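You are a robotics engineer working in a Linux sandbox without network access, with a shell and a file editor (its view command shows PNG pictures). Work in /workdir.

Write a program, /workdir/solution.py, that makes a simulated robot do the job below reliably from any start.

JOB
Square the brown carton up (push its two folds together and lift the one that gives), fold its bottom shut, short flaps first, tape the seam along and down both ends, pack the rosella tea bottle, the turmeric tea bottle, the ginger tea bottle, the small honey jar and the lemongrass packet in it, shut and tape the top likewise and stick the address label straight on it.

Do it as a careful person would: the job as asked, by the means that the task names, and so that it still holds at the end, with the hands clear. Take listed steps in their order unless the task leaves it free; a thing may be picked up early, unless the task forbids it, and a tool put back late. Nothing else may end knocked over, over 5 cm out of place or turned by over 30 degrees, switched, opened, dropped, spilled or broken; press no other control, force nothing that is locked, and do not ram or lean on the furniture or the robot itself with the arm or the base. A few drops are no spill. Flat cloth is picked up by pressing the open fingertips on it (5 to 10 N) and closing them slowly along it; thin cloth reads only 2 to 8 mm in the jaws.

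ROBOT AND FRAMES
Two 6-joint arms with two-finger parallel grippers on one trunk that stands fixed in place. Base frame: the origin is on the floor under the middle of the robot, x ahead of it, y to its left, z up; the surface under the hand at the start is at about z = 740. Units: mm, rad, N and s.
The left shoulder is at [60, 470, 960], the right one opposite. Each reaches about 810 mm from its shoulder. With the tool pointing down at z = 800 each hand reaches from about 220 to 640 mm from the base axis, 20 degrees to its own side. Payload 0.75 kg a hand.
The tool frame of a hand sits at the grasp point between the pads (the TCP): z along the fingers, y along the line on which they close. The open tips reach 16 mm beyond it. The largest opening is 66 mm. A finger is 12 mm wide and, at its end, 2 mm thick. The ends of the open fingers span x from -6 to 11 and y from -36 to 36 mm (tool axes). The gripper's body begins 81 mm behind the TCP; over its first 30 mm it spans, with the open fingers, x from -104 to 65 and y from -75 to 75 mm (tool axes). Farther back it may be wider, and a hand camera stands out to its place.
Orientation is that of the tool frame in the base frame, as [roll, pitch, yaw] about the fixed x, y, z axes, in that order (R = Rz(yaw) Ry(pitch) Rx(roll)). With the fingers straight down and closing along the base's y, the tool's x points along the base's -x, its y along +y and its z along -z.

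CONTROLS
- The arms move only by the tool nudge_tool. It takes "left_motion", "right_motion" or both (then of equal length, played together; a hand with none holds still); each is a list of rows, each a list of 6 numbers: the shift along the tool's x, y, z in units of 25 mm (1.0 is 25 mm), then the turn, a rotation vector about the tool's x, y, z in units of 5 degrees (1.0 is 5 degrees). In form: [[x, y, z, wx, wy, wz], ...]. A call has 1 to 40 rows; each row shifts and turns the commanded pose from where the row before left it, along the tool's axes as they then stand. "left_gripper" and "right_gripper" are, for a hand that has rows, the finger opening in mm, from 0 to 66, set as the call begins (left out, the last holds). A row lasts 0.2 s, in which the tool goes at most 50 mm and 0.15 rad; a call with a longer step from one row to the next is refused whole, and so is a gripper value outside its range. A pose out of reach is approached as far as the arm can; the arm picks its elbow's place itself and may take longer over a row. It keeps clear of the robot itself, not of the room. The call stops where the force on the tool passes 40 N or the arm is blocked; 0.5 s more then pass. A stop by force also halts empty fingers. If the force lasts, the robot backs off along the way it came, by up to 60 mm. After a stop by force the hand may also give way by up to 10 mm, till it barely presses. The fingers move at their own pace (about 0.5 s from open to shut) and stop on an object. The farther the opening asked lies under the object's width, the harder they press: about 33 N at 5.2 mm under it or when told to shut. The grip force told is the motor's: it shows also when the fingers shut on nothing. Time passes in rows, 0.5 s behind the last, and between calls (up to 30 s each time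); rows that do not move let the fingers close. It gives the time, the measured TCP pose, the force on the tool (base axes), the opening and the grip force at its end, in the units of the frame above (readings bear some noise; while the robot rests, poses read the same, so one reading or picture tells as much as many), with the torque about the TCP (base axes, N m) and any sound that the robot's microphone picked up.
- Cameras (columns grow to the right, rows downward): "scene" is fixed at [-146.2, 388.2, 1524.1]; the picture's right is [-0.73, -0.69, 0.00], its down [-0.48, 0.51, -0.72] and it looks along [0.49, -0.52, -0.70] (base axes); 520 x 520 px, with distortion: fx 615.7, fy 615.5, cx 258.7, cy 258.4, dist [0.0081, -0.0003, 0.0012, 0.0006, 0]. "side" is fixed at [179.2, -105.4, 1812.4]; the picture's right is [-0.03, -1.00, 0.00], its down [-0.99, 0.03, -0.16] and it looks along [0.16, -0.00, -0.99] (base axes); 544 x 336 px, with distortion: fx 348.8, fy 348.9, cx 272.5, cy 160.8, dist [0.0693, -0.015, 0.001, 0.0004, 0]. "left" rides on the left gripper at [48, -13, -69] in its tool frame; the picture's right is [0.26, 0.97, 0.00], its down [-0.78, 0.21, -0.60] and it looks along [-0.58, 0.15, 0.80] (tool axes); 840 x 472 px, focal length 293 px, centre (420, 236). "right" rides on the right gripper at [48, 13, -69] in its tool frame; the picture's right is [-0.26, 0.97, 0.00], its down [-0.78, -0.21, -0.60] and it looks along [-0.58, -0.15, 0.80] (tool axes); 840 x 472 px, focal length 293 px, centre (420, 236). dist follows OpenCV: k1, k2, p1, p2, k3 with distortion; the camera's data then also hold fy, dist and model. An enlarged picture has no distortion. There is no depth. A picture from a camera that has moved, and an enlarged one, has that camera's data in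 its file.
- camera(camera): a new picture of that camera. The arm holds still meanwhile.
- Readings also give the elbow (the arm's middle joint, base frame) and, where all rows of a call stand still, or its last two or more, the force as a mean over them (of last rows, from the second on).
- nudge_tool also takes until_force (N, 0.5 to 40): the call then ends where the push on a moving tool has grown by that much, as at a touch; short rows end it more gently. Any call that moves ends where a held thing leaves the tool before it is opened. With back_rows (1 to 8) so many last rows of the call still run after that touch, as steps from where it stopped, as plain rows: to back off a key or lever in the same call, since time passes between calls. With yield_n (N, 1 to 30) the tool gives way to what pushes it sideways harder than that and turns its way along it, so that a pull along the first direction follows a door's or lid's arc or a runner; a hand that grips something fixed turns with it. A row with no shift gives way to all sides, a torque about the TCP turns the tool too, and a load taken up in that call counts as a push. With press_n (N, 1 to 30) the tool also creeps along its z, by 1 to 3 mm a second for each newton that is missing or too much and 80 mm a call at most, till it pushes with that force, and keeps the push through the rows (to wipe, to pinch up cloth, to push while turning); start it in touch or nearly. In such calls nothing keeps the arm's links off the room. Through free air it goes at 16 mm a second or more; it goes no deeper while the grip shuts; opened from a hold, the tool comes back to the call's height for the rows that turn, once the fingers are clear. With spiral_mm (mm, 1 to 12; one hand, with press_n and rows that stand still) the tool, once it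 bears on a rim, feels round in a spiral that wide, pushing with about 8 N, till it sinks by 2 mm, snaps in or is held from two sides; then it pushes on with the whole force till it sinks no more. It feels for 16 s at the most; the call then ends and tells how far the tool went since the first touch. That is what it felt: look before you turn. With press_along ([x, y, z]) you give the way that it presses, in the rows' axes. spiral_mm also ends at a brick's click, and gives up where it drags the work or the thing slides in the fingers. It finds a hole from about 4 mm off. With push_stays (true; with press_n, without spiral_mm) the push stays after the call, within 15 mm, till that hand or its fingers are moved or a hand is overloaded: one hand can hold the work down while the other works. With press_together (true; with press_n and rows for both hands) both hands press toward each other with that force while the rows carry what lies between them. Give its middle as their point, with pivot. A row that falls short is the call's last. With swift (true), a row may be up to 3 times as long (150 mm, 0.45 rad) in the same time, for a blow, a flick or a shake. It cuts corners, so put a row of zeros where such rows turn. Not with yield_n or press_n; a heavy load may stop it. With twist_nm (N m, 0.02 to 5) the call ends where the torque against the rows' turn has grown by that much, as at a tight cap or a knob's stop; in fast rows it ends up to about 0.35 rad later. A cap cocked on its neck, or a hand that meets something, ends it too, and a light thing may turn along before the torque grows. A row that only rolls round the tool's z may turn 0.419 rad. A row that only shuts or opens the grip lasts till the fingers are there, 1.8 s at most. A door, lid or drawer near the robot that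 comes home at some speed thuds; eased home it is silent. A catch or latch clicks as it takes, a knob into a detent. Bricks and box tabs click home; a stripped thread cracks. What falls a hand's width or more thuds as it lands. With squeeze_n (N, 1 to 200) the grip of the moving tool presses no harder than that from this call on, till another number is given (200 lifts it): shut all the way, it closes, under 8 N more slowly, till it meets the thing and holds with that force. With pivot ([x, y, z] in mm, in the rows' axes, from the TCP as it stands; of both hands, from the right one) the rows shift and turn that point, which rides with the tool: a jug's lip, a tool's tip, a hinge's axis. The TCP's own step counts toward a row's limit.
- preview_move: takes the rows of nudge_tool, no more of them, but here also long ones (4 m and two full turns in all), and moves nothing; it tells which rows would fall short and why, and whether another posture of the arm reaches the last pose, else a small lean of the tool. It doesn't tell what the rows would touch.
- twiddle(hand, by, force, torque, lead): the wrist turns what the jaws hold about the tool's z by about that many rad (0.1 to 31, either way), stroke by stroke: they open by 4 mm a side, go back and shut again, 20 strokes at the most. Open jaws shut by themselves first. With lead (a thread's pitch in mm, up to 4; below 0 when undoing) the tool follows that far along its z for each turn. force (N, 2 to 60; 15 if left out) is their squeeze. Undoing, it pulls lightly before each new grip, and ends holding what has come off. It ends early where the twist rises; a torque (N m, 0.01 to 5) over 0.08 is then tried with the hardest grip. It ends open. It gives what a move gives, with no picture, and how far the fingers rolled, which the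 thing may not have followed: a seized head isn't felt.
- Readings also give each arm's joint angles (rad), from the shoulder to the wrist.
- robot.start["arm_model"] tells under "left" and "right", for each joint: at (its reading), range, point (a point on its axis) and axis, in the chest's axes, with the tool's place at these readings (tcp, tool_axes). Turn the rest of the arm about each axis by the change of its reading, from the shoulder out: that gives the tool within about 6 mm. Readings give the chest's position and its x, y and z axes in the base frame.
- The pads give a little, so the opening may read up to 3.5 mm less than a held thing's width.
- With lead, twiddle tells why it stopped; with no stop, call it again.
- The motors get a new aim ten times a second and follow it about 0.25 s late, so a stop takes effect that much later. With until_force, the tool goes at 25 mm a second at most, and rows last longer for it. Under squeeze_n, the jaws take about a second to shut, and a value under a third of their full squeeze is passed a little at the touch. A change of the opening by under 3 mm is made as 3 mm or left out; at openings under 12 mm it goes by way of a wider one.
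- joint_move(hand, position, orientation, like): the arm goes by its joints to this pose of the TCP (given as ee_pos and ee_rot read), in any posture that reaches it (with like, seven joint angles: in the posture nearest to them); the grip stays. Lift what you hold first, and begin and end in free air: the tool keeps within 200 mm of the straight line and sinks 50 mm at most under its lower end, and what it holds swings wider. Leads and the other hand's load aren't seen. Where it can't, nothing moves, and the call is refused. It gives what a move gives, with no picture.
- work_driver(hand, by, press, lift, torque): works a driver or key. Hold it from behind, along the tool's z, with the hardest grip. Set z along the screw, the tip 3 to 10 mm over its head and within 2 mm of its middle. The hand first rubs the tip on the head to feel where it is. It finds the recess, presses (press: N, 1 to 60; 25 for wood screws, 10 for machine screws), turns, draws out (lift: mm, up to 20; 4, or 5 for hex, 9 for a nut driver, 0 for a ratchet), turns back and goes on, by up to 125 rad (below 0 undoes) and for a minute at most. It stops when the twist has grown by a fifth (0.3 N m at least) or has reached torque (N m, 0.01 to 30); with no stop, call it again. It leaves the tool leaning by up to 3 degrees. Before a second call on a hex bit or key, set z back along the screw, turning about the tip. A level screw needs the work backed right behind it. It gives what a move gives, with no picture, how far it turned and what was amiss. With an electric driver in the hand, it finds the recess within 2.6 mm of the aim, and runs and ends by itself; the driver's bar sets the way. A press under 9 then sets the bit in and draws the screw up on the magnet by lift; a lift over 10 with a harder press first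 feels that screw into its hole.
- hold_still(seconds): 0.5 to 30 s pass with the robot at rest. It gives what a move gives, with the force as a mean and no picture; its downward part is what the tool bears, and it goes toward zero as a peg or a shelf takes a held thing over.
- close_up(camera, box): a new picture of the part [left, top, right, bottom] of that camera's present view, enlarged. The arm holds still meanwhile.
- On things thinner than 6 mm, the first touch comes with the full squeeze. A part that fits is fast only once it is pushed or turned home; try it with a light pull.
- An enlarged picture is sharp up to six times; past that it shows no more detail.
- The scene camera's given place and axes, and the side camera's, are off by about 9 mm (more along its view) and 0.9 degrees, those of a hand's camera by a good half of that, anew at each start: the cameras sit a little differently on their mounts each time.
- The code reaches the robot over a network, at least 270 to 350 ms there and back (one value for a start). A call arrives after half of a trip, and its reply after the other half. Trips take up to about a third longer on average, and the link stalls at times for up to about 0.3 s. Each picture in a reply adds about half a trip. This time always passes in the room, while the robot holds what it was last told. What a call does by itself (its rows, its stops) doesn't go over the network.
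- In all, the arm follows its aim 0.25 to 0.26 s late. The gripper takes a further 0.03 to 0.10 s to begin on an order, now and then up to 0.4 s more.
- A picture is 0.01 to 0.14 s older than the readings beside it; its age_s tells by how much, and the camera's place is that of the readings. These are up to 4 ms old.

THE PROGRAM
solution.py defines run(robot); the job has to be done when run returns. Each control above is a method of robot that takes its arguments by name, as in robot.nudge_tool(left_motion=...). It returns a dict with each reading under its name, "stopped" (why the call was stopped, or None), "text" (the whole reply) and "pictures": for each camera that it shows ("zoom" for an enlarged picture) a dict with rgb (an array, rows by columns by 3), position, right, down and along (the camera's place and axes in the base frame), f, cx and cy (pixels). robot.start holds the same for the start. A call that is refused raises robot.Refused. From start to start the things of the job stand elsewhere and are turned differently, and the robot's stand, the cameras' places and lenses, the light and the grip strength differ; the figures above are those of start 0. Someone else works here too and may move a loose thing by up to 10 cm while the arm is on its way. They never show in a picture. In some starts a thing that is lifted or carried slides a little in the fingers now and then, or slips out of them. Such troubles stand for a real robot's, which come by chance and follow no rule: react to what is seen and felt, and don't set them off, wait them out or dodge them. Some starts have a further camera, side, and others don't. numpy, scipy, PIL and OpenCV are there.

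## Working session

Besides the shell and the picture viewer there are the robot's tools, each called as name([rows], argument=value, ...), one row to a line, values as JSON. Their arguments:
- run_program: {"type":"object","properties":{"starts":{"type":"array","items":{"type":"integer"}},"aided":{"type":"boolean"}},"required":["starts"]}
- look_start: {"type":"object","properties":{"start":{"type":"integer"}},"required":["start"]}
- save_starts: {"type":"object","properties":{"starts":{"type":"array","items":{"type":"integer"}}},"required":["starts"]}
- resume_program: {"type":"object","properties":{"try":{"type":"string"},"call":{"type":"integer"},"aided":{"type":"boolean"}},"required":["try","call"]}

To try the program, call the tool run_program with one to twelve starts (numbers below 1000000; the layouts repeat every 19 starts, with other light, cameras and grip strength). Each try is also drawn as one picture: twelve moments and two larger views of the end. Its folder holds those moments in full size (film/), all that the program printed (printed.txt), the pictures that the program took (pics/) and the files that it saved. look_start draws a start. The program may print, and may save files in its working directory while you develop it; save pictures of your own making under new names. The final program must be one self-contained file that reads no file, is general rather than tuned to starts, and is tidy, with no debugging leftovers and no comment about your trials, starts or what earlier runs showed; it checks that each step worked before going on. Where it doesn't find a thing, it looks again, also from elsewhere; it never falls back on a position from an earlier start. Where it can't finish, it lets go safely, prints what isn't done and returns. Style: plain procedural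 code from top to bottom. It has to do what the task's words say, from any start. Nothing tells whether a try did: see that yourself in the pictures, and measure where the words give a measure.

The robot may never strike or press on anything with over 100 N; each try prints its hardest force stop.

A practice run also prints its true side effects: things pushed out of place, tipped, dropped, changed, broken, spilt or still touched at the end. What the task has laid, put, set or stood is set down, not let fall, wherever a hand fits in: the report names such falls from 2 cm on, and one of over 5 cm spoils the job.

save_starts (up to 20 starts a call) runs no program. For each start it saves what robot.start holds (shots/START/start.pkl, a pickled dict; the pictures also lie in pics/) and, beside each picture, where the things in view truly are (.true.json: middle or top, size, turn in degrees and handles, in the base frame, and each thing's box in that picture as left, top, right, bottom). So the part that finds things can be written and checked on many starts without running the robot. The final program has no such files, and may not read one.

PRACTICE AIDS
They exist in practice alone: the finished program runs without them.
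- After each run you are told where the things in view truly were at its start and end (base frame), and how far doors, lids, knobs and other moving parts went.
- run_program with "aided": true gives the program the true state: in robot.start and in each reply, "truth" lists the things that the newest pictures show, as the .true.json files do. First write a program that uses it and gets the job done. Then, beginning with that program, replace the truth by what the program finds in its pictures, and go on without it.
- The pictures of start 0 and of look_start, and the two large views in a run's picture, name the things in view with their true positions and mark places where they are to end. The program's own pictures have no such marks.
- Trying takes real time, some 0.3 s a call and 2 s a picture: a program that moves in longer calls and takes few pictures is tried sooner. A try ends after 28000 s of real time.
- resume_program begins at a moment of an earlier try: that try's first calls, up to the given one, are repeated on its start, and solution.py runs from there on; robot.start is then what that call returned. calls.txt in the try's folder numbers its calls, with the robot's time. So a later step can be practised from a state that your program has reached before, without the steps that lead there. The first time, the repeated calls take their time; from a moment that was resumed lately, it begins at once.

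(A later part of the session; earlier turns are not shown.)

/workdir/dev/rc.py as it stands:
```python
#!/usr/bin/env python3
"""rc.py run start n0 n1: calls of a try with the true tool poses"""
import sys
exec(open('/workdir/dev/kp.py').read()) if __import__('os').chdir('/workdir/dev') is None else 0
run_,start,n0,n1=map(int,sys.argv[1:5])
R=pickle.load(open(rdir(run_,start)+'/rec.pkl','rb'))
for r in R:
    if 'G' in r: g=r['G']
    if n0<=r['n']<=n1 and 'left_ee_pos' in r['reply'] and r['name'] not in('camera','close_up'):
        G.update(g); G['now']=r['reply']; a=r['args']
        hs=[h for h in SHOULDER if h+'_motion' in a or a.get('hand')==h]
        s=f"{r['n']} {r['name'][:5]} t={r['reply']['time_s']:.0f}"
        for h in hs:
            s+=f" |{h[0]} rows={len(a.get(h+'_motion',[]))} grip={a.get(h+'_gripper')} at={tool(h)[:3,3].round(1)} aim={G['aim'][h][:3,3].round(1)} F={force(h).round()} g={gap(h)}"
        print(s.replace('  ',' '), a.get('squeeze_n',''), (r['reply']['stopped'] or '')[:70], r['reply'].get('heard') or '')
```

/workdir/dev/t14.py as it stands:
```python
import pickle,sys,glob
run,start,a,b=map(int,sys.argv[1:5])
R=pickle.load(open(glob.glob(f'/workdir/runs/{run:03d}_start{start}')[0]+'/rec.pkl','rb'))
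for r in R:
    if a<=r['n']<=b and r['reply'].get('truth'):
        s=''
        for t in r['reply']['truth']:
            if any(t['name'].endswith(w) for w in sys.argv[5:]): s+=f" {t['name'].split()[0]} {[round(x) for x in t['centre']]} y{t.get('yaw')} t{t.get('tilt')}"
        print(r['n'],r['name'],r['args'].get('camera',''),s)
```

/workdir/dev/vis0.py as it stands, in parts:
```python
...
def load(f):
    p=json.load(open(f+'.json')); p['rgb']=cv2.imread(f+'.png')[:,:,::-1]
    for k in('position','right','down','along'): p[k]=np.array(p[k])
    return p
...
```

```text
start 7: the program ran to its end; ended at 1129 s after 545 calls; force stops 0; side effects: none; picture: runs/080_start7/film.png
truly, at the start (base frame, mm): brown carton middle [435.0, -127.0, 742.0], turned -52.0 degrees; rosella tea bottle middle [343.0, 58.0, 795.0], turned -72.0 degrees; brown carton inside top [388.0, -163.0, 818.0], turned -52.0 degrees; turmeric tea bottle middle [323.0, 186.0, 795.0], turned -159.0 degrees; ginger tea bottle middle [353.0, 306.0, 795.0], turned 105.0 degrees; small honey jar middle [450.0, 105.0, 772.0], turned -12.0 degrees; lemongrass packet middle [451.0, 286.0, 770.0], turned -63.0 degrees; address label middle [611.0, 149.0, 815.0], turned -107.0 degrees; brown carton left bottom flap middle [335.0, -160.0, 748.0], turned to 0.0 degrees (shut 90.0, open 0.0); brown carton left wall middle [414.0, -99.0, 748.0], turned to 2.0 degrees (shut 90.0, open 0.0); brown carton front bottom flap middle [353.0, -190.0, 742.0], turned to 0.0 degrees (shut 90.0, open 0.0); brown carton left top flap middle [493.0, -37.0, 748.0], turned to 0.0 degrees (shut 90.0, open 0.0); brown carton front top flap middle [517.0, -63.0, 742.0], turned to 0.0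 degrees (shut 90.0, open 0.0); brown carton back bottom flap middle [446.0, -309.0, 751.0], turned to 0.0 degrees (shut 90.0, open 0.0); brown carton back wall middle [528.0, -245.0, 751.0], turned to 178.0 degrees (shut 90.0, open 0.0); label feeder middle [636.0, 141.0, 777.0], turned -107.0 degrees
truly, at the end (base frame, mm): brown carton middle [345.0, -228.0, 807.0], turned 159.0 degrees; rosella tea bottle middle [491.0, 187.0, 795.0], turned -70.0 degrees; brown carton inside top [372.0, -157.0, 748.0], turned 159.0 degrees; turmeric tea bottle middle [323.0, 186.0, 795.0], turned -159.0 degrees; ginger tea bottle middle [353.0, 306.0, 795.0], turned 105.0 degrees; small honey jar middle [358.0, 102.0, 772.0], turned -12.0 degrees; lemongrass packet middle [451.0, 286.0, 770.0], turned -63.0 degrees; address label middle [611.0, 149.0, 815.0], turned -107.0 degrees; brown carton front top flap middle [338.0, -248.0, 905.0], turned to -33.0 degrees (shut 90.0, open 0.0); brown carton left top flap middle [474.0, -195.0, 907.0], turned to -0.0 degrees (shut 90.0, open 0.0); blue tape gun middle [528.0, -481.0, 769.0], turned 4.0 degrees; brown carton right top flap middle [265.0, -116.0, 907.0], turned to 0.0 degrees (shut 90.0, open 0.0); brown carton left wall middle [474.0, -195.0, 807.0], turned to 87.4 degrees (shut 90.0, open 0.0); brown carton back top flap middle [402.0, -60.0, 903.0], turned to -38.8 degrees (shut 90.0, open 0.0); label feeder middle [636.0, 141.0, 777.0], turned -107.0 degrees; brown carton front bottom flap middle [359.0, -193.0, 742.0], turned to 90.3 degrees (shut 90.0, open 0.0)
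truly, parts that move: brown carton left bottom flap turns from 90 (shut) to 0 (open) degrees: 0 at the start, 0 to 166.9 on the way, 94.8 at the end; brown carton left wall turns from 90 (shut) to 0 (open) degrees: 2 at the start, 2 to 135 on the way, 87.4 at the end; brown carton front bottom flap turns from 90 (shut) to 0 (open) degrees: 0 at the start, 0 to 90.5 on the way, 90.3 at the end; brown carton left top flap turns from 90 (shut) to 0 (open) degrees: 0 at the start, 0 to 0 on the way, -0 at the end; brown carton front top flap turns from 90 (shut) to 0 (open) degrees: 0 at the start, -67.9 to 1.7 on the way, -33 at the end; brown carton back bottom flap turns from 90 (shut) to 0 (open) degrees: 0 at the start, -11.9 to 90.5 on the way, 90.4 at the end; brown carton back wall turns from 90 (shut) to 0 (open) degrees: 178 at the start, 45 to 178 on the way, 92.6 at the end; brown carton back top flap turns from 90 (shut) to 0 (open) degrees: 0 at the start, -78.3 to 1.6 on the way, -38.8 at the end

start 13: the program ran to its end; ended at 508 s after 267 calls; force stops 0; side effects: none; picture: runs/080_start13/film.png
truly, at the start (base frame, mm): brown carton middle [526.0, -246.0, 742.0], turned -121.0 degrees; rosella tea bottle middle [434.0, 206.0, 795.0], turned -180.0 degrees; brown carton inside top [475.0, -215.0, 818.0], turned -121.0 degrees; turmeric tea bottle middle [452.0, 20.0, 795.0], turned -173.0 degrees; ginger tea bottle middle [348.0, 103.0, 795.0], turned 110.0 degrees; small honey jar middle [415.0, -47.0, 772.0], turned 83.0 degrees; lemongrass packet middle [330.0, 238.0, 770.0], turned -62.0 degrees; address label middle [558.0, 80.0, 815.0], turned -66.0 degrees; label feeder middle [581.0, 91.0, 777.0], turned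 -66.0 degrees; brown carton front bottom flap middle [437.0, -192.0, 742.0], turned to 0.0 degrees (shut 90.0, open 0.0); brown carton left bottom flap middle [458.0, -164.0, 748.0], turned to 0.0 degrees (shut 90.0, open 0.0); brown carton back bottom flap middle [359.0, -320.0, 751.0], turned to 0.0 degrees (shut 90.0, open 0.0); brown carton right bottom flap middle [344.0, -352.0, 744.0], turned to -0.0 degrees (shut 90.0, open 0.0); brown carton left wall middle [544.0, -216.0, 748.0], turned to 2.0 degrees (shut 90.0, open 0.0); brown carton back wall middle [448.0, -374.0, 751.0], turned to 178.0 degrees (shut 90.0, open 0.0); brown carton right wall middle [429.0, -404.0, 744.0], turned to 2.0 degrees (shut 90.0, open 0.0)
truly, at the end (base frame, mm): brown carton middle [390.0, -185.0, 742.0], turned -101.0 degrees; rosella tea bottle middle [434.0, 206.0, 795.0], turned -180.0 degrees; brown carton inside top [331.0, -173.0, 818.0], turned -101.0 degrees; turmeric tea bottle middle [435.0, 105.0, 795.0], turned -173.0 degrees; ginger tea bottle middle [348.0, 103.0, 795.0], turned 110.0 degrees; small honey jar middle [540.0, 229.0, 772.0], turned 83.0 degrees; lemongrass packet middle [330.0, 238.0, 770.0], turned -62.0 degrees; address label middle [558.0, 80.0, 815.0], turned -66.0 degrees; brown carton right wall middle [355.0, -366.0, 744.0], turned to 2.0 degrees (shut 90.0, open 0.0); brown carton back wall middle [362.0, -332.0, 751.0], turned to 178.0 degrees (shut 90.0, open 0.0); brown carton right top flap middle [453.0, -385.0, 744.0], turned to -0.0 degrees (shut 90.0, open 0.0); brown carton back top flap middle [464.0, -351.0, 751.0], turned to 0.0 degrees (shut 90.0, open 0.0); brown carton right bottom flap middle [257.0, -347.0, 744.0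], turned to -0.0 degrees (shut 90.0, open 0.0); brown carton back bottom flap middle [260.0, -312.0, 751.0], turned to 0.0 degrees (shut 90.0, open 0.0); blue tape gun middle [545.0, -634.0, 769.0], turned 17.0 degrees; brown carton front top flap middle [492.0, -204.0, 742.0], turned to 0.0 degrees (shut 90.0, open 0.0)
truly, parts that move: brown carton front bottom flap turns from 90 (shut) to 0 (open) degrees: 0 at the start, 0 to 0 on the way, 0 at the end; brown carton left bottom flap turns from 90 (shut) to 0 (open) degrees: 0 at the start, 0 to 0 on the way, 0 at the end; brown carton back bottom flap turns from 90 (shut) to 0 (open) degrees: 0 at the start, 0 to 0 on the way, 0 at the end; brown carton right bottom flap turns from 90 (shut) to 0 (open) degrees: -0 at the start, -0 to -0 on the way, -0 at the end; brown carton left wall turns from 90 (shut) to 0 (open) degrees: 2 at the start, 2 to 2 on the way, 2 at the end; brown carton back wall turns from 90 (shut) to 0 (open) degrees: 178 at the start, 178 to 178 on the way, 178 at the end; brown carton right wall turns from 90 (shut) to 0 (open) degrees: 2 at the start, 2 to 2 on the way, 2 at the end; brown carton back top flap turns from 90 (shut) to 0 (open) degrees: 0 at the start, 0 to 0 on the way, 0 at the end

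start 6: the program ran to its end; ended at 1372 s after 712 calls; force stops 0; side effects: order honey was dropped, not set down; small honey jar was let fall 10 cm into its place; picture: runs/080_start6/film.png
truly, at the start (base frame, mm): brown carton middle [363.0, -175.0, 742.0], turned -90.0 degrees; rosella tea bottle middle [500.0, -28.0, 795.0], turned 103.0 degrees; brown carton inside top [303.0, -175.0, 818.0], turned -90.0 degrees; turmeric tea bottle middle [288.0, 209.0, 795.0], turned 49.0 degrees; ginger tea bottle middle [360.0, 232.0, 795.0], turned -72.0 degrees; small honey jar middle [352.0, -26.0, 772.0], turned -101.0 degrees; lemongrass packet middle [356.0, 114.0, 770.0], turned 95.0 degrees; address label middle [478.0, 75.0, 815.0], turned -90.0 degrees; brown carton left wall middle [363.0, -140.0, 748.0], turned to 2.0 degrees (shut 90.0, open 0.0); brown carton left bottom flap middle [263.0, -140.0, 748.0], turned to 0.0 degrees (shut 90.0, open 0.0); brown carton front bottom flap middle [259.0, -175.0, 742.0], turned to 0.0 degrees (shut 90.0, open 0.0); brown carton left top flap middle [463.0, -140.0, 748.0], turned to 0.0 degrees (shut 90.0, open 0.0); brown carton front top flap middle [467.0, -175.0, 742.0], turned to 0.0 degrees (shut 90.0, open 0.0); brown carton back wall middle [363.0, -325.0, 751.0], turned to 178.0 degrees (shut 90.0, open 0.0); brown carton back bottom flap middle [259.0, -325.0, 751.0], turned to 0.0 degrees (shut 90.0, open 0.0); brown carton right wall middle [363.0, -360.0, 744.0], turned to 2.0 degrees (shut 90.0, open 0.0)
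truly, at the end (base frame, mm): brown carton middle [320.0, -238.0, 807.0], turned 158.0 degrees; rosella tea bottle middle [502.0, 221.0, 795.0], turned 103.0 degrees; brown carton inside top [349.0, -167.0, 748.0], turned 158.0 degrees; turmeric tea bottle middle [288.0, 209.0, 795.0], turned 49.0 degrees; ginger tea bottle middle [360.0, 232.0, 795.0], turned -72.0 degrees; small honey jar middle [309.0, 128.0, 765.0], turned -65.0 degrees; lemongrass packet middle [387.0, 118.0, 770.0], turned 87.0 degrees; address label middle [478.0, 75.0, 815.0], turned -90.0 degrees; brown carton front top flap middle [312.0, -258.0, 905.0], turned to -34.4 degrees (shut 90.0, open 0.0); brown carton left top flap middle [449.0, -208.0, 907.0], turned to 0.0 degrees (shut 90.0, open 0.0); blue tape gun middle [364.0, -569.0, 769.0], turned 11.0 degrees; label feeder middle [504.0, 75.0, 777.0], turned -90.0 degrees; brown carton left wall middle [449.0, -208.0, 807.0], turned to 87.5 degrees (shut 90.0, open 0.0); brown carton right top flap middle [242.0, -124.0, 907.0], turned to 0.0 degrees (shut 90.0, open 0.0); brown carton back top flap middle [381.0, -72.0, 904.0], turned to -37.0 degrees (shut 90.0, open 0.0); brown carton front bottom flap middle [334.0, -203.0, 742.0], turned to 90.2 degrees (shut 90.0, open 0.0)
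truly, parts that move: brown carton left wall turns from 90 (shut) to 0 (open) degrees: 2 at the start, 2 to 135 on the way, 87.5 at the end; brown carton left bottom flap turns from 90 (shut) to 0 (open) degrees: 0 at the start, 0 to 166.8 on the way, 90.4 at the end; brown carton front bottom flap turns from 90 (shut) to 0 (open) degrees: 0 at the start, -2.7 to 90.4 on the way, 90.2 at the end; brown carton left top flap turns from 90 (shut) to 0 (open) degrees: 0 at the start, 0 to 0 on the way, 0 at the end; brown carton front top flap turns from 90 (shut) to 0 (open) degrees: 0 at the start, -71.2 to 2.1 on the way, -34.4 at the end; brown carton back wall turns from 90 (shut) to 0 (open) degrees: 178 at the start, 45 to 178 on the way, 92.5 at the end; brown carton back bottom flap turns from 90 (shut) to 0 (open) degrees: 0 at the start, -7.5 to 90.4 on the way, 90.3 at the end; brown carton right wall turns from 90 (shut) to 0 (open) degrees: 2 at the start, 2 to 135 on the way, 87.5 at the end

start 9: the program ran to its end; ended at 497 s after 266 calls; force stops 0; side effects: none; picture: runs/080_start9/film.png
truly, at the start (base frame, mm): brown carton middle [353.0, -207.0, 742.0], turned -97.0 degrees; rosella tea bottle middle [502.0, -72.0, 795.0], turned -80.0 degrees; brown carton inside top [294.0, -201.0, 818.0], turned -97.0 degrees; turmeric tea bottle middle [300.0, 29.0, 795.0], turned 178.0 degrees; ginger tea bottle middle [291.0, 120.0, 795.0], turned -78.0 degrees; small honey jar middle [371.0, -45.0, 772.0], turned 73.0 degrees; lemongrass packet middle [453.0, 163.0, 770.0], turned -138.0 degrees; address label middle [482.0, 34.0, 815.0], turned -85.0 degrees; label feeder middle [508.0, 36.0, 777.0], turned -85.0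 degrees; brown carton left wall middle [357.0, -173.0, 748.0], turned to 2.0 degrees (shut 90.0, open 0.0); brown carton back wall middle [336.0, -356.0, 751.0], turned to 178.0 degrees (shut 90.0, open 0.0); brown carton left bottom flap middle [258.0, -161.0, 748.0], turned to 0.0 degrees (shut 90.0, open 0.0); brown carton front bottom flap middle [250.0, -195.0, 742.0], turned to 0.0 degrees (shut 90.0, open 0.0); brown carton left top flap middle [456.0, -184.0, 748.0], turned to 0.0 degrees (shut 90.0, open 0.0); brown carton back bottom flap middle [233.0, -344.0, 751.0], turned to 0.0 degrees (shut 90.0, open 0.0); brown carton front top flap middle [456.0, -219.0, 742.0], turned to 0.0 degrees (shut 90.0, open 0.0)
truly, at the end (base frame, mm): brown carton middle [353.0, -207.0, 742.0], turned -97.0 degrees; rosella tea bottle middle [502.0, -72.0, 795.0], turned -80.0 degrees; brown carton inside top [294.0, -201.0, 818.0], turned -97.0 degrees; turmeric tea bottle middle [339.0, 209.0, 795.0], turned 178.0 degrees; ginger tea bottle middle [291.0, 120.0, 795.0], turned -78.0 degrees; small honey jar middle [358.0, 74.0, 772.0], turned 120.0 degrees; lemongrass packet middle [453.0, 163.0, 770.0], turned -138.0 degrees; address label middle [482.0, 34.0, 815.0], turned -85.0 degrees; brown carton right wall middle [332.0, -391.0, 744.0], turned to 2.0 degrees (shut 90.0, open 0.0); brown carton back wall middle [336.0, -356.0, 751.0], turned to 178.0 degrees (shut 90.0, open 0.0); blue tape gun middle [422.0, -571.0, 769.0], turned 17.0 degrees; brown carton right top flap middle [431.0, -403.0, 744.0], turned to -0.0 degrees (shut 90.0, open 0.0); brown carton back top flap middle [439.0, -368.0, 751.0], turned to 0.0 degrees (shut 90.0, open 0.0); brown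 carton right bottom flap middle [232.0, -380.0, 744.0], turned to -0.0 degrees (shut 90.0, open 0.0); brown carton back bottom flap middle [233.0, -344.0, 751.0], turned to 0.0 degrees (shut 90.0, open 0.0); brown carton front top flap middle [456.0, -219.0, 742.0], turned to 0.0 degrees (shut 90.0, open 0.0)
truly, parts that move: brown carton left wall turns from 90 (shut) to 0 (open) degrees: 2 at the start, 2 to 2 on the way, 2 at the end; brown carton back wall turns from 90 (shut) to 0 (open) degrees: 178 at the start, 178 to 178 on the way, 178 at the end; brown carton left bottom flap turns from 90 (shut) to 0 (open) degrees: 0 at the start, 0 to 0 on the way, 0 at the end; brown carton front bottom flap turns from 90 (shut) to 0 (open) degrees: 0 at the start, 0 to 0 on the way, 0 at the end; brown carton left top flap turns from 90 (shut) to 0 (open) degrees: 0 at the start, 0 to 0 on the way, 0 at the end; brown carton back bottom flap turns from 90 (shut) to 0 (open) degrees: 0 at the start, 0 to 0 on the way, 0 at the end; brown carton front top flap turns from 90 (shut) to 0 (open) degrees: 0 at the start, 0 to 0 on the way, 0 at the end; brown carton right wall turns from 90 (shut) to 0 (open) degrees: 2 at the start, 2 to 2 on the way, 2 at the end

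start 10: the program ran to its end; ended at 499 s after 242 calls; force stops 1, the hardest at 40 N; side effects: none; picture: runs/080_start10/film.png
truly, at the start (base frame, mm): brown carton middle [462.0, -215.0, 742.0], turned -56.0 degrees; rosella tea bottle middle [312.0, -19.0, 795.0], turned -84.0 degrees; brown carton inside top [413.0, -249.0, 818.0], turned -56.0 degrees; turmeric tea bottle middle [407.0, -37.0, 795.0], turned -157.0 degrees; ginger tea bottle middle [385.0, 72.0, 795.0], turned 40.0 degrees; small honey jar middle [492.0, 216.0, 772.0], turned 95.0 degrees; lemongrass packet middle [443.0, 141.0, 770.0], turned -179.0 degrees; address label middle [589.0, 82.0, 815.0], turned -88.0 degrees; label feeder middle [615.0, 83.0, 777.0], turned -88.0 degrees; brown carton left top flap middle [525.0, -129.0, 748.0], turned to 0.0 degrees (shut 90.0, open 0.0); brown carton left wall middle [442.0, -186.0, 748.0], turned to 2.0 degrees (shut 90.0, open 0.0); brown carton left bottom flap middle [360.0, -243.0, 748.0], turned to 0.0 degrees (shut 90.0, open 0.0); brown carton front top flap middle [548.0, -156.0, 742.0], turned to 0.0 degrees (shut 90.0, open 0.0); brown carton front bottom flap middle [377.0, -274.0, 742.0], turned to 0.0 degrees (shut 90.0, open 0.0)
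truly, at the end (base frame, mm): rosella tea bottle middle [310.0, 213.0, 795.0], turned -85.0 degrees; brown carton inside top [318.0, -176.0, 818.0], turned -88.0 degrees; turmeric tea bottle middle [402.0, 261.0, 795.0], turned -157.0 degrees; ginger tea bottle middle [330.0, 112.0, 795.0], turned 40.0 degrees; small honey jar middle [492.0, 216.0, 772.0], turned 95.0 degrees; lemongrass packet middle [443.0, 141.0, 770.0], turned -179.0 degrees; address label middle [589.0, 82.0, 815.0], turned -88.0 degrees; brown carton right wall middle [382.0, -289.0, 818.0], turned to 86.7 degrees (shut 90.0, open 0.0); brown carton right bottom flap middle [282.0, -293.0, 818.0], turned to -0.0 degrees (shut 90.0, open 0.0); brown carton back wall middle [378.0, -182.0, 895.0], turned to 93.3 degrees (shut 90.0, open 0.0); brown carton right top flap middle [482.0, -286.0, 818.0], turned to -0.0 degrees (shut 90.0, open 0.0); brown carton back bottom flap middle [274.0, -186.0, 895.0], turned to 0.1 degrees (shut 90.0, open 0.0); brown carton back top flap middle [482.0, -178.0, 895.0], turned to 0.1 degrees (shut 90.0, open 0.0); blue tape gun middle [504.0, -585.0, 769.0], turned 25.0 degrees; label feeder middle [615.0, 83.0, 777.0], turned -88.0 degrees; brown carton left wall middle [374.0, -66.0, 819.0], turned to 86.7 degrees (shut 90.0, open 0.0)
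truly, parts that move: brown carton left top flap turns from 90 (shut) to 0 (open) degrees: 0 at the start, 0 to 0 on the way, 0 at the end; brown carton left wall turns from 90 (shut) to 0 (open) degrees: 2 at the start, 2 to 133.9 on the way, 86.7 at the end; brown carton left bottom flap turns from 90 (shut) to 0 (open) degrees: 0 at the start, 0 to 0 on the way, 0 at the end; brown carton front top flap turns from 90 (shut) to 0 (open) degrees: 0 at the start, 0 to 0 on the way, 0 at the end; brown carton front bottom flap turns from 90 (shut) to 0 (open) degrees: 0 at the start, 0 to 0 on the way, 0 at the end; brown carton back bottom flap turns from 90 (shut) to 0 (open) degrees: 0 at the start, 0 to 0.1 on the way, 0.1 at the end; brown carton back wall turns from 90 (shut) to 0 (open) degrees: 178 at the start, 46.1 to 178 on the way, 93.3 at the end; brown carton back top flap turns from 90 (shut) to 0 (open) degrees: 0 at the start, 0 to 0.1 on the way, 0.1 at the end

start 11: the program ran to its end; ended at 2111 s after 1085 calls; force stops 0; side effects: none; picture: runs/080_start11/film.png
truly, at the start (base frame, mm): rosella tea bottle middle [283.0, -103.0, 795.0], turned -120.0 degrees; brown carton inside top [406.0, -223.0, 818.0], turned -108.0 degrees; turmeric tea bottle middle [421.0, -24.0, 795.0], turned 72.0 degrees; ginger tea bottle middle [297.0, 210.0, 795.0], turned -166.0 degrees; small honey jar middle [354.0, 57.0, 772.0], turned 114.0 degrees; lemongrass packet middle [422.0, 155.0, 770.0], turned -35.0 degrees; address label middle [549.0, -21.0, 815.0], turned -100.0 degrees; brown carton left bottom flap middle [378.0, -177.0, 748.0], turned to 0.0 degrees (shut 90.0, open 0.0); brown carton front bottom flap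 middle [363.0, -209.0, 742.0], turned to 0.0 degrees (shut 90.0, open 0.0); brown carton back bottom flap middle [318.0, -352.0, 751.0], turned to 0.0 degrees (shut 90.0, open 0.0); brown carton left wall middle [473.0, -207.0, 748.0], turned to 2.0 degrees (shut 90.0, open 0.0); brown carton back wall middle [417.0, -383.0, 751.0], turned to 178.0 degrees (shut 90.0, open 0.0); brown carton right bottom flap middle [312.0, -387.0, 744.0], turned to -0.0 degrees (shut 90.0, open 0.0); brown carton right wall middle [407.0, -417.0, 744.0], turned to 2.0 degrees (shut 90.0, open 0.0); brown carton left top flap middle [568.0, -237.0, 748.0], turned to 0.0 degrees (shut 90.0, open 0.0); brown carton front top flap middle [562.0, -272.0, 742.0], turned to 0.0 degrees (shut 90.0, open 0.0)
truly, at the end (base frame, mm): brown carton middle [310.0, -221.0, 807.0], turned 153.0 degrees; rosella tea bottle middle [314.0, -194.0, 799.0], turned 71.0 degrees; brown carton inside top [344.0, -152.0, 748.0], turned 153.0 degrees; turmeric tea bottle middle [369.0, -109.0, 799.0], turned 40.0 degrees; ginger tea bottle middle [348.0, -157.0, 799.0], turned 158.0 degrees; small honey jar middle [406.0, -145.0, 779.0], turned 126.0 degrees; lemongrass packet middle [312.0, -105.0, 777.0], turned -118.0 degrees; address label middle [321.0, -182.0, 875.0], turned -115.0 degrees; brown carton front top flap middle [327.0, -187.0, 873.0], turned to 90.2 degrees (shut 90.0, open 0.0); brown carton left top flap middle [409.0, -186.0, 869.0], turned to 89.9 degrees (shut 90.0, open 0.0); blue tape gun middle [445.0, -603.0, 769.0], turned 6.0 degrees; brown carton left wall middle [443.0, -202.0, 807.0], turned to 89.1 degrees (shut 90.0, open 0.0); brown carton back top flap middle [360.0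, -117.0, 873.0], turned to 90.2 degrees (shut 90.0, open 0.0); brown carton right top flap middle [278.0, -118.0, 869.0], turned to 89.9 degrees (shut 90.0, open 0.0); brown carton left bottom flap middle [409.0, -186.0, 745.0], turned to 89.7 degrees (shut 90.0, open 0.0); brown carton front bottom flap middle [327.0, -187.0, 742.0], turned to 90.0 degrees (shut 90.0, open 0.0)
truly, parts that move: brown carton left bottom flap turns from 90 (shut) to 0 (open) degrees: 0 at the start, 0 to 161.4 on the way, 89.7 at the end; brown carton front bottom flap turns from 90 (shut) to 0 (open) degrees: 0 at the start, -0.2 to 90.4 on the way, 90 at the end; brown carton back bottom flap turns from 90 (shut) to 0 (open) degrees: 0 at the start, -11.4 to 90.4 on the way, 90 at the end; brown carton left wall turns from 90 (shut) to 0 (open) degrees: 2 at the start, 2 to 135 on the way, 89.1 at the end; brown carton back wall turns from 90 (shut) to 0 (open) degrees: 178 at the start, 45 to 178 on the way, 90.9 at the end; brown carton right bottom flap turns from 90 (shut) to 0 (open) degrees: -0 at the start, -0 to 166.8 on the way, 89.7 at the end; brown carton right wall turns from 90 (shut) to 0 (open) degrees: 2 at the start, 2 to 135 on the way, 89.1 at the end; brown carton left top flap turns from 90 (shut) to 0 (open) degrees: 0 at the start, 0 to 138.2 on the way, 89.9 at the end
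The carton is packed, taped and labelled.

start 15: the program ran to its end; ended at 356 s after 168 calls; force stops 1, the hardest at 40 N; side effects: none; picture: runs/080_start15/film.png
truly, at the start (base frame, mm): brown carton middle [330.0, -158.0, 742.0], turned -72.0 degrees; rosella tea bottle middle [213.0, 267.0, 795.0], turned -152.0 degrees; brown carton inside top [273.0, -176.0, 818.0], turned -72.0 degrees; turmeric tea bottle middle [267.0, 160.0, 795.0], turned -93.0 degrees; ginger tea bottle middle [346.0, 287.0, 795.0], turned -87.0 degrees; small honey jar middle [223.0, 55.0, 772.0], turned -60.0 degrees; lemongrass packet middle [336.0, 165.0, 770.0], turned 77.0 degrees; address label middle [446.0, 137.0, 815.0], turned -89.0 degrees; brown carton left wall middle [319.0, -125.0, 748.0], turned to 2.0 degrees (shut 90.0, open 0.0); brown carton left top flap middle [414.0, -94.0, 748.0], turned to 0.0 degrees (shut 90.0, open 0.0); brown carton left bottom flap middle [224.0, -155.0, 748.0], turned to 0.0 degrees (shut 90.0, open 0.0); brown carton front top flap middle [429.0, -126.0, 742.0], turned to 0.0 degrees (shut 90.0, open 0.0); brown carton front bottom flap middle [231.0, -190.0, 742.0], turned to 0.0 degrees (shut 90.0, open 0.0); brown carton back wall middle [376.0, -300.0, 751.0], turned to 178.0 degrees (shut 90.0, open 0.0); brown carton back top flap middle [475.0, -268.0, 751.0], turned to 0.0 degrees (shut 90.0, open 0.0); brown carton back bottom flap middle [277.0, -333.0, 751.0], turned to 0.0 degrees (shut 90.0, open 0.0)
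truly, at the end (base frame, mm): brown carton middle [342.0, -177.0, 742.0], turned -93.0 degrees; rosella tea bottle middle [213.0, 267.0, 795.0], turned -152.0 degrees; brown carton inside top [282.0, -174.0, 818.0], turned -93.0 degrees; turmeric tea bottle middle [267.0, 160.0, 795.0], turned -93.0 degrees; ginger tea bottle middle [346.0, 287.0, 795.0], turned -87.0 degrees; small honey jar middle [223.0, 55.0, 772.0], turned -60.0 degrees; lemongrass packet middle [336.0, 165.0, 770.0], turned 77.0 degrees; address label middle [446.0, 137.0, 815.0], turned -89.0 degrees; brown carton right wall middle [336.0, -295.0, 818.0], turned to 84.6 degrees (shut 90.0, open 0.0); brown carton right top flap middle [436.0, -300.0, 818.0], turned to -0.0 degrees (shut 90.0, open 0.0); brown carton back wall middle [341.0, -191.0, 895.0], turned to 95.4 degrees (shut 90.0, open 0.0); brown carton back top flap middle [445.0, -196.0, 895.0], turned to 0.1 degrees (shut 90.0, open 0.0); label feeder middle [472.0, 137.0, 777.0], turned -89.0 degrees; blue tape gun middle [419.0, -470.0, 769.0], turned 9.0 degrees; brown carton right bottom flap middle [236.0, -291.0, 818.0], turned to -0.0 degrees (shut 90.0, open 0.0); brown carton back bottom flap middle [237.0, -186.0, 895.0], turned to 0.1 degrees (shut 90.0, open 0.0)
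truly, parts that move: brown carton left wall turns from 90 (shut) to 0 (open) degrees: 2 at the start, 2 to 132.4 on the way, 84.6 at the end; brown carton left top flap turns from 90 (shut) to 0 (open) degrees: 0 at the start, 0 to 0 on the way, 0 at the end; brown carton left bottom flap turns from 90 (shut) to 0 (open) degrees: 0 at the start, 0 to 0 on the way, 0 at the end; brown carton front top flap turns from 90 (shut) to 0 (open) degrees: 0 at the start, 0 to 0 on the way, 0 at the end; brown carton front bottom flap turns from 90 (shut) to 0 (open) degrees: 0 at the start, 0 to 0 on the way, 0 at the end; brown carton back wall turns from 90 (shut) to 0 (open) degrees: 178 at the start, 47.6 to 178 on the way, 95.4 at the end; brown carton back top flap turns from 90 (shut) to 0 (open) degrees: 0 at the start, 0 to 0.1 on the way, 0.1 at the end; brown carton back bottom flap turns from 90 (shut) to 0 (open) degrees: 0 at the start, 0 to 0.1 on the way, 0.1 at the end

start 18: the program ran to its end; ended at 988 s after 498 calls; force stops 0; side effects: none; picture: runs/080_start18/film.png
truly, at the start (base frame, mm): brown carton middle [477.0, -272.0, 742.0], turned -73.0 degrees; rosella tea bottle middle [288.0, -73.0, 795.0], turned 166.0 degrees; brown carton inside top [420.0, -289.0, 818.0], turned -73.0 degrees; turmeric tea bottle middle [270.0, 60.0, 795.0], turned -88.0 degrees; ginger tea bottle middle [342.0, 184.0, 795.0], turned 179.0 degrees; small honey jar middle [399.0, -2.0, 772.0], turned -82.0 degrees; lemongrass packet middle [426.0, 113.0, 770.0], turned -149.0 degrees; address label middle [567.0, -10.0, 815.0], turned -77.0 degrees; brown carton left bottom flap middle [371.0, -267.0, 748.0], turned to 0.0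 degrees (shut 90.0, open 0.0); brown carton front bottom flap middle [377.0, -302.0, 742.0], turned to 0.0 degrees (shut 90.0, open 0.0); brown carton left wall middle [467.0, -238.0, 748.0], turned to 2.0 degrees (shut 90.0, open 0.0); brown carton back bottom flap middle [421.0, -445.0, 751.0], turned to 0.0 degrees (shut 90.0, open 0.0); brown carton left top flap middle [562.0, -209.0, 748.0], turned to 0.0 degrees (shut 90.0, open 0.0); brown carton front top flap middle [576.0, -241.0, 742.0], turned to 0.0 degrees (shut 90.0, open 0.0); brown carton back wall middle [520.0, -415.0, 751.0], turned to 178.0 degrees (shut 90.0, open 0.0); brown carton right bottom flap middle [435.0, -478.0, 744.0], turned to -0.0 degrees (shut 90.0, open 0.0)
truly, at the end (base frame, mm): brown carton middle [360.0, -164.0, 881.0], turned -27.0 degrees; rosella tea bottle middle [279.0, 248.0, 795.0], turned 166.0 degrees; brown carton inside top [394.0, -96.0, 941.0], turned -27.0 degrees; turmeric tea bottle middle [270.0, 60.0, 795.0], turned -88.0 degrees; ginger tea bottle middle [342.0, 184.0, 795.0], turned 179.0 degrees; small honey jar middle [545.0, 146.0, 772.0], turned -79.0 degrees; lemongrass packet middle [426.0, 113.0, 770.0], turned -149.0 degrees; address label middle [567.0, -10.0, 815.0], turned -77.0 degrees; brown carton left bottom flap middle [331.0, -66.0, 940.0], turned to 94.4 degrees (shut 90.0, open 0.0); brown carton left wall middle [297.0, -47.0, 881.0], turned to 87.4 degrees (shut 90.0, open 0.0); brown carton back bottom flap middle [421.0, -58.0, 970.0], turned to 53.4 degrees (shut 90.0, open 0.0); brown carton front bottom flap middle [360.0, -164.0, 985.0], turned to 1.4 degrees (shut 90.0, open 0.0); brown carton back wall middle [435.0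, -30.0, 881.0], turned to 92.6 degrees (shut 90.0, open 0.0); brown carton right bottom flap middle [464.0, -129.0, 940.0], turned to 95.3 degrees (shut 90.0, open 0.0); brown carton left top flap middle [297.0, -47.0, 782.0], turned to -0.0 degrees (shut 90.0, open 0.0); brown carton right wall middle [497.0, -148.0, 881.0], turned to 87.4 degrees (shut 90.0, open 0.0)
truly, parts that move: brown carton left bottom flap turns from 90 (shut) to 0 (open) degrees: 0 at the start, 0 to 160.4 on the way, 94.4 at the end; brown carton front bottom flap turns from 90 (shut) to 0 (open) degrees: 0 at the start, 0 to 14.9 on the way, 1.4 at the end; brown carton left wall turns from 90 (shut) to 0 (open) degrees: 2 at the start, 2 to 135 on the way, 87.4 at the end; brown carton back bottom flap turns from 90 (shut) to 0 (open) degrees: 0 at the start, -7.8 to 90.5 on the way, 53.4 at the end; brown carton left top flap turns from 90 (shut) to 0 (open) degrees: 0 at the start, 0 to 0 on the way, -0 at the end; brown carton front top flap turns from 90 (shut) to 0 (open) degrees: 0 at the start, -0.1 to 2 on the way, 2 at the end; brown carton back wall turns from 90 (shut) to 0 (open) degrees: 178 at the start, 45 to 178 on the way, 92.6 at the end; brown carton right bottom flap turns from 90 (shut) to 0 (open) degrees: -0 at the start, -0 to 165.6 on the way, 95.3 at the end

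start 12: the program ran to its end; ended at 2281 s after 1164 calls; force stops 0; side effects: none; picture: runs/080_start12/film.png
truly, at the start (base frame, mm): brown carton middle [363.0, -114.0, 742.0], turned -78.0 degrees; rosella tea bottle middle [412.0, 148.0, 795.0], turned -67.0 degrees; brown carton inside top [305.0, -127.0, 818.0], turned -78.0 degrees; turmeric tea bottle middle [575.0, 13.0, 795.0], turned 101.0 degrees; ginger tea bottle middle [276.0, 135.0, 795.0], turned -28.0 degrees; small honey jar middle [363.0, 49.0, 772.0], turned -85.0 degrees; lemongrass packet middle [314.0, 230.0, 770.0], turned 60.0 degrees; address label middle [562.0, 145.0, 815.0], turned -99.0 degrees; brown carton left bottom flap middle [258.0, -100.0, 748.0], turned to 0.0 degrees (shut 90.0, open 0.0); brown carton front bottom flap middle [262.0, -136.0, 742.0], turned to 0.0 degrees (shut 90.0, open 0.0); brown carton left wall middle [356.0, -80.0, 748.0], turned to 2.0 degrees (shut 90.0, open 0.0); brown carton back bottom flap middle [292.0, -282.0, 751.0], turned to 0.0 degrees (shut 90.0, open 0.0); brown carton back wall middle [394.0, -261.0, 751.0], turned to 178.0 degrees (shut 90.0, open 0.0); brown carton left top flap middle [454.0, -59.0, 748.0], turned to 0.0 degrees (shut 90.0, open 0.0); brown carton right bottom flap middle [303.0, -316.0, 744.0], turned to -0.0 degrees (shut 90.0, open 0.0); brown carton front top flap middle [465.0, -93.0, 742.0], turned to 0.0 degrees (shut 90.0, open 0.0)
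truly, at the end (base frame, mm): brown carton middle [331.0, -210.0, 807.0], turned 151.0 degrees; rosella tea bottle middle [376.0, -148.0, 799.0], turned -106.0 degrees; brown carton inside top [368.0, -143.0, 748.0], turned 151.0 degrees; turmeric tea bottle middle [392.0, -99.0, 799.0], turned 113.0 degrees; ginger tea bottle middle [339.0, -181.0, 799.0], turned 155.0 degrees; small honey jar middle [427.0, -138.0, 779.0], turned 24.0 degrees; lemongrass packet middle [341.0, -90.0, 777.0], turned -121.0 degrees; address label middle [350.0, -173.0, 876.0], turned -119.0 degrees; brown carton front top flap middle [350.0, -177.0, 873.0], turned to 90.2 degrees (shut 90.0, open 0.0); brown carton left top flap middle [430.0, -178.0, 869.0], turned to 90.0 degrees (shut 90.0, open 0.0); blue tape gun middle [508.0, -494.0, 769.0], turned 20.0 degrees; brown carton left wall middle [464.0, -196.0, 807.0], turned to 88.1 degrees (shut 90.0, open 0.0); brown carton back top flap middle [383.0, -107.0, 873.0], turned to 90.3 degrees (shut 90.0, open 0.0); brown carton right top flap middle [302.0, -105.0, 868.0], turned to 92.3 degrees (shut 90.0, open 0.0); brown carton front bottom flap middle [350.0, -177.0, 742.0], turned to 90.0 degrees (shut 90.0, open 0.0); brown carton left bottom flap middle [430.0, -178.0, 745.0], turned to 89.7 degrees (shut 90.0, open 0.0)
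truly, parts that move: brown carton left bottom flap turns from 90 (shut) to 0 (open) degrees: 0 at the start, 0 to 157 on the way, 89.7 at the end; brown carton front bottom flap turns from 90 (shut) to 0 (open) degrees: 0 at the start, 0 to 90.3 on the way, 90 at the end; brown carton left wall turns from 90 (shut) to 0 (open) degrees: 2 at the start, 2 to 135 on the way, 88.1 at the end; brown carton back bottom flap turns from 90 (shut) to 0 (open) degrees: 0 at the start, -7.5 to 90.4 on the way, 90 at the end; brown carton back wall turns from 90 (shut) to 0 (open) degrees: 178 at the start, 45 to 178 on the way, 91.9 at the end; brown carton left top flap turns from 90 (shut) to 0 (open) degrees: 0 at the start, 0 to 138.2 on the way, 90 at the end; brown carton right bottom flap turns from 90 (shut) to 0 (open) degrees: -0 at the start, -0 to 159.5 on the way, 89.7 at the end; brown carton front top flap turns from 90 (shut) to 0 (open) degrees: 0 at the start, -70.9 to 90.4 on the way, 90.2 at the end
The carton is packed, taped and labelled.
```

```bash
cd /workdir/dev
for s in 4 5 6 7 9 10 13 15 18; do ./lg 80 $s -g "TROUB|FAIL|CRASH" | cut -c1-130 | uniq -c | head -8; done; ./lj 80 5 1 1 | grep -v "^bottle \[\|^jar \[\|^packet \[" | head -12 | cut -c1-200
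```

```text
      1 ## 080_start4
      1 TROUBLE the jar is not where it was
      1 TROUBLE a move was stopped (stopped in row 3 (left hand): the held thing left the tool; the commanded pose is now the measured one
      9 TROUBLE the bottle is not in the jaws
      1 FAILED the goods cannot be stood aside None
      1 CRASH ['make_room(busy_balls(plan))', 'raise Trouble("the goods cannot be stood aside")', '<run_path>.Trouble: the goods cannot be
      1 ## 080_start5
      1 TROUBLE a move was stopped (stopped in row 14 (left hand): the held thing left the tool; the commanded pose is now the measured on
      1 FAILED the goods cannot be seen None
      1 CRASH ['make_room(busy_balls(plan))', 'look_for_goods()', 'sought(find_goods, "goods", views_of([400, 80, 790], 330))', 'raise Tro
      1 ## 080_start6
      2 TROUBLE the tape gun does not follow the carton
      1 TROUBLE the blade does not cut the tape
      1 TROUBLE a move was stopped (stopped in row 6 (right hand): the held thing left the tool; the commanded pose is now the measured on
      1 FAILED the goods cannot be seen None
      1 CRASH ['look_for_goods()', 'sought(find_goods, "goods", views_of([400, 80, 790], 330))', 'raise Trouble(f"the {what} cannot be see
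      1 ## 080_start7
      1 FAILED the goods cannot be seen None
      1 CRASH ['look_for_goods()', 'sought(find_goods, "goods", views_of([400, 80, 790], 330))', 'raise Trouble(f"the {what} cannot be see
      1 ## 080_start9
     10 TROUBLE the bottle is not where it was
      1 FAILED the goods cannot be stood aside None
      1 CRASH ['make_room(busy_balls(plan))', 'raise Trouble("the goods cannot be stood aside")', '<run_path>.Trouble: the goods cannot be
      1 ## 080_start10
      1 TROUBLE a move was stopped (stopped in row 12 (right hand): the force on the tool passed its limit at 40 N)
      1 FAILED the flat carton cannot be seen None
      1 CRASH ['move(**{hand: goal}, **options)', 'raise Trouble(f"a move was stopped ({stopped})")', '<run_path>.Trouble: a move was stop
      1 ## 080_start13
      1 FAILED the carton does not open None
      1 CRASH ['raise Trouble("the carton does not open")', '<run_path>.Trouble: the carton does not open'] None
      1 ## 080_start15
      1 TROUBLE a move was stopped (stopped in row 11 (right hand): the force on the tool passed its limit at 40 N)
      1 FAILED the flat carton cannot be seen None
      1 CRASH ['move(**{hand: goal}, **options)', 'raise Trouble(f"a move was stopped ({stopped})")', '<run_path>.Trouble: a move was stop
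      1 ## 080_start18
      2 TROUBLE a flap does not give
      1 TROUBLE the tape gun does not follow the carton
      1 FAILED the right hand cannot reach [508. -137. 1057.] None
      1 CRASH ['views = look_at_carton(15, 30, out=160)', 'views, believed, best = views_from_above((1, -1), out), dict(G["carton"]), (0, 

## 080_start5
== 1 squaring the carton up 79 195
plan -3.8 8.7 (327,-210,-0) (322,-270,-0) 0
transfer jar (306,-3,-0) -> (470,135,-0) lift 135 lean 0
 looks 0.94 [([-1.1, -0.1], 0.8)]
last look jar [-1.1 -0.1 0.]
took jar #87 |l [303 -2 796] e=[-1 1 -1] g=49.0
trouble #88 |l [306 -2 933] e=[0 0 0] g=2.0 <thud>
 GOODS OFF rosella [299. 81. 796.] tilt 0 off 8 small [344. 56. 765.] tilt 90 off 47
TROUBLE a move was stopped (stopped in row 14 (left hand): the held thing left the tool; the commanded pose is now the measured one)
FAILED the goods cannot be seen None
```

```bash
cd /workdir/dev && ./rc.py 80 5 85 89 | cut -c1-220; python3 t14.py 80 5 85 89 jar; ./lj 80 6 6 6 | grep -v "^bottle \[\|^jar \[\|^packet \[\|^fold" | tail -14 | cut -c1-200;  ./lj 80 4 1 1 | grep -v "^bottle \[\|^jar \[\|^packet \[\|^fold\|^set" | head -42 | cut -c1-200; python3 - <<'E'
import pickle
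for s in (4,5,6):
    R=pickle.load(open(f'/workdir/runs/080_start{s}/rec.pkl','rb'))
    for r in R:
        if 'left the' in str(r['reply'].get('stopped')):
            h='left' if 'left_motion' in r['args'] else 'right'
            print(s,r['n'],len(r['args'][h+'_motion']),r['reply'].get('heard'),[k for k in r['reply'] if not k.startswith(('left_','right_'))])
E
```

```text
86 nudge t=217 |l rows=7 grip=None at=[303.9 -2.5 796.9] aim=[304.1 -3. 797. ] F=[ 1. -2. 3.] g=66.1   
87 nudge t=220 |l rows=7 grip=0.0 at=[303.4 -2.4 795.9] aim=[304.1 -3. 797. ] F=[-1. 3. 5.] g=49.0 22  
88 nudge t=224 |l rows=14 grip=None at=[306.2 -2.1 932.9] aim=[306.2 -2.1 932.9] F=[-1. 1. 1.] g=2.0  stopped in row 14 (left hand): the held thing left the tool; the comma thud
89 nudge t=225 |l rows=1 grip=None at=[305.8 -2.1 928.3] aim=[305.6 -2.9 932. ] F=[ 1. -0. 3.] g=0.0   
85 camera left  small [311, -2, 772] y112.0 t0
86 nudge_tool   small [311, -2, 772] y112.0 t0
87 nudge_tool   small [311, -3, 772] y112.0 t0
88 nudge_tool   small [350, 57, 765] y146.0 t90
89 nudge_tool   small [350, 57, 765] y146.0 t90
set 12 #644 |l [259 92 808] e=[0 1 -1] g=48.8
set -1.5 #645 |l [259 93 797] e=[0 1 2] g=48.8
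berth jar 8.9 [31. -47. -130.5]
pack jar (260,93,70)
 looks 0.71 [([0.1, 0.0], 0.81)]
last look jar [0.1 0. -0.]
took jar #677 |r [261 93 796] e=[-1 0 -2] g=48.8
trouble #679 |r [263 100 931] e=[0 0 0] g=0.0 <thud>
 GOODS OFF small [311. 131. 765.] tilt 90 off 49 lemongrass [389. 121. 770.] tilt 0 off 31
TROUBLE a move was stopped (stopped in row 6 (right hand): the held thing left the tool; the commanded pose is now the measured one)
carton 0.52 #691 (350,-166,68) shear 2 flaps [-39 -32 0 2] | off [52. 141.3 5.5] yaw -0.2 th 88 [-34.4, -37.0, 0.0, 0.0]
FAILED the goods cannot be seen None
CRASH ['look_for_goods()', 'sought(find_goods, "goods", views_of([400, 80, 790], 330))', 'raise Trouble(f"the {what} cannot be seen")', '<run_path>.Trouble: the goods cannot be seen'] None
END 712 1371

## 080_start4
== 1 squaring the carton up 79 194
plan 5.0 17.9 (337,-200,-0) (322,-270,-0) 0
transfer jar (376,48,-0) -> (380,60,-0) lift 30 lean 0
 looks 0.39 [([10.9, 68.4], 0.41), ([9.6, -6.8], 0.22)]
last look jar [10.9 68.4 0.]
TROUBLE the jar is not where it was
transfer bottle 2 (236,22,-0) -> (260,75,-0) lift 30 lean 0
 looks 0.94 [([1.9, -1.1], 0.86)]
last look bottle 2 [1.9 -1.1 0.]
took bottle 2 #99 |l [238 21 842] e=[0 1 -2] g=34.0
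trouble #100 |l [238 21 862] e=[0 0 0] g=28.1
held bottle 2 [-0.6 -2.3 -0.4] 0.66
 held off: before [0. 1.8 -4.6] after [0. 1.8 -4.6] tilt 1 0.3 0.3
TROUBLE a move was stopped (stopped in row 3 (left hand): the held thing left the tool; the commanded pose is now the measured one)
transfer bottle 1 (238,-38,-0) -> (260,120,-0) lift 135 lean 0
 looks 0.75 [([1.7, -1.5], 0.85)]
last look bottle 1 [1.7 -1.5 0.]
took bottle 1 #130 |l [240 -38 840] e=[0 3 -4] g=36.9
TROUBLE the bottle is not in the jaws
transfer bottle 1 (239,-38,-0) -> (260,120,-0) lift 135 lean 0
 looks 0.92 [([1.5, -1.8], 0.84)]
last look bottle 1 [1.5 -1.8 0.]
took bottle 1 #148 |l [240 -40 843] e=[0 1 -1] g=33.4
held bottle 1 [-0.3 -2.7 -0.2] 0.76
 held off: before [0.6 0.8 -3.7] after [0.6 0.8 -3.7] tilt 1 0.4 0.4
transfer bottle 3 (337,-55,-0) -> (500,135,-0) lift 90 lean 12
 looks 0.62 [([2.9, -2.4], 0.79), ([3.1, -2.4], 0.8)]
last look bottle 3 [3.1 -2.4 0.]
took bottle 3 #170 |l [340 -57 842] e=[-1 0 -2] g=37.0
TROUBLE the bottle is not in the jaws
transfer bottle 3 (338,-55,-0) -> (500,135,-0) lift 90 lean 12
 looks 0.78 [([3.2, -3.1], 0.78)]
last look bottle 3 [3.2 -3.1 0.]
took bottle 3 #188 |l [341 -56 840] e=[-1 1 -4] g=37.0
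TROUBLE the bottle is not in the jaws
transfer bottle 3 (339,-54,-0) -> (500,135,-0) lift 90 lean 12
 looks 0.72 [([3.2, -3.2], 0.79)]
last look bottle 3 [3.2 -3.2 0.]
took bottle 3 #206 |l [342 -56 841] e=[0 1 -3] g=37.0
TROUBLE the bottle is not in the jaws
4 100 4 None ['stopped', 'time_s', "left joints allow a turn about the tool's z of", 'chest position', 'chest axes', 'stopped in row 3 (left hand)', 'truth']
5 88 14 thud ['stopped', 'time_s', "left joints allow a turn about the tool's z of", 'chest position', 'chest axes', 'heard', 'stopped in row 14 (left hand)', 'truth']
6 679 40 thud ['stopped', 'time_s', "right joints allow a turn about the tool's z of", 'chest position', 'chest axes', 'heard', 'stopped in row 6 (right hand)', 'truth']
```

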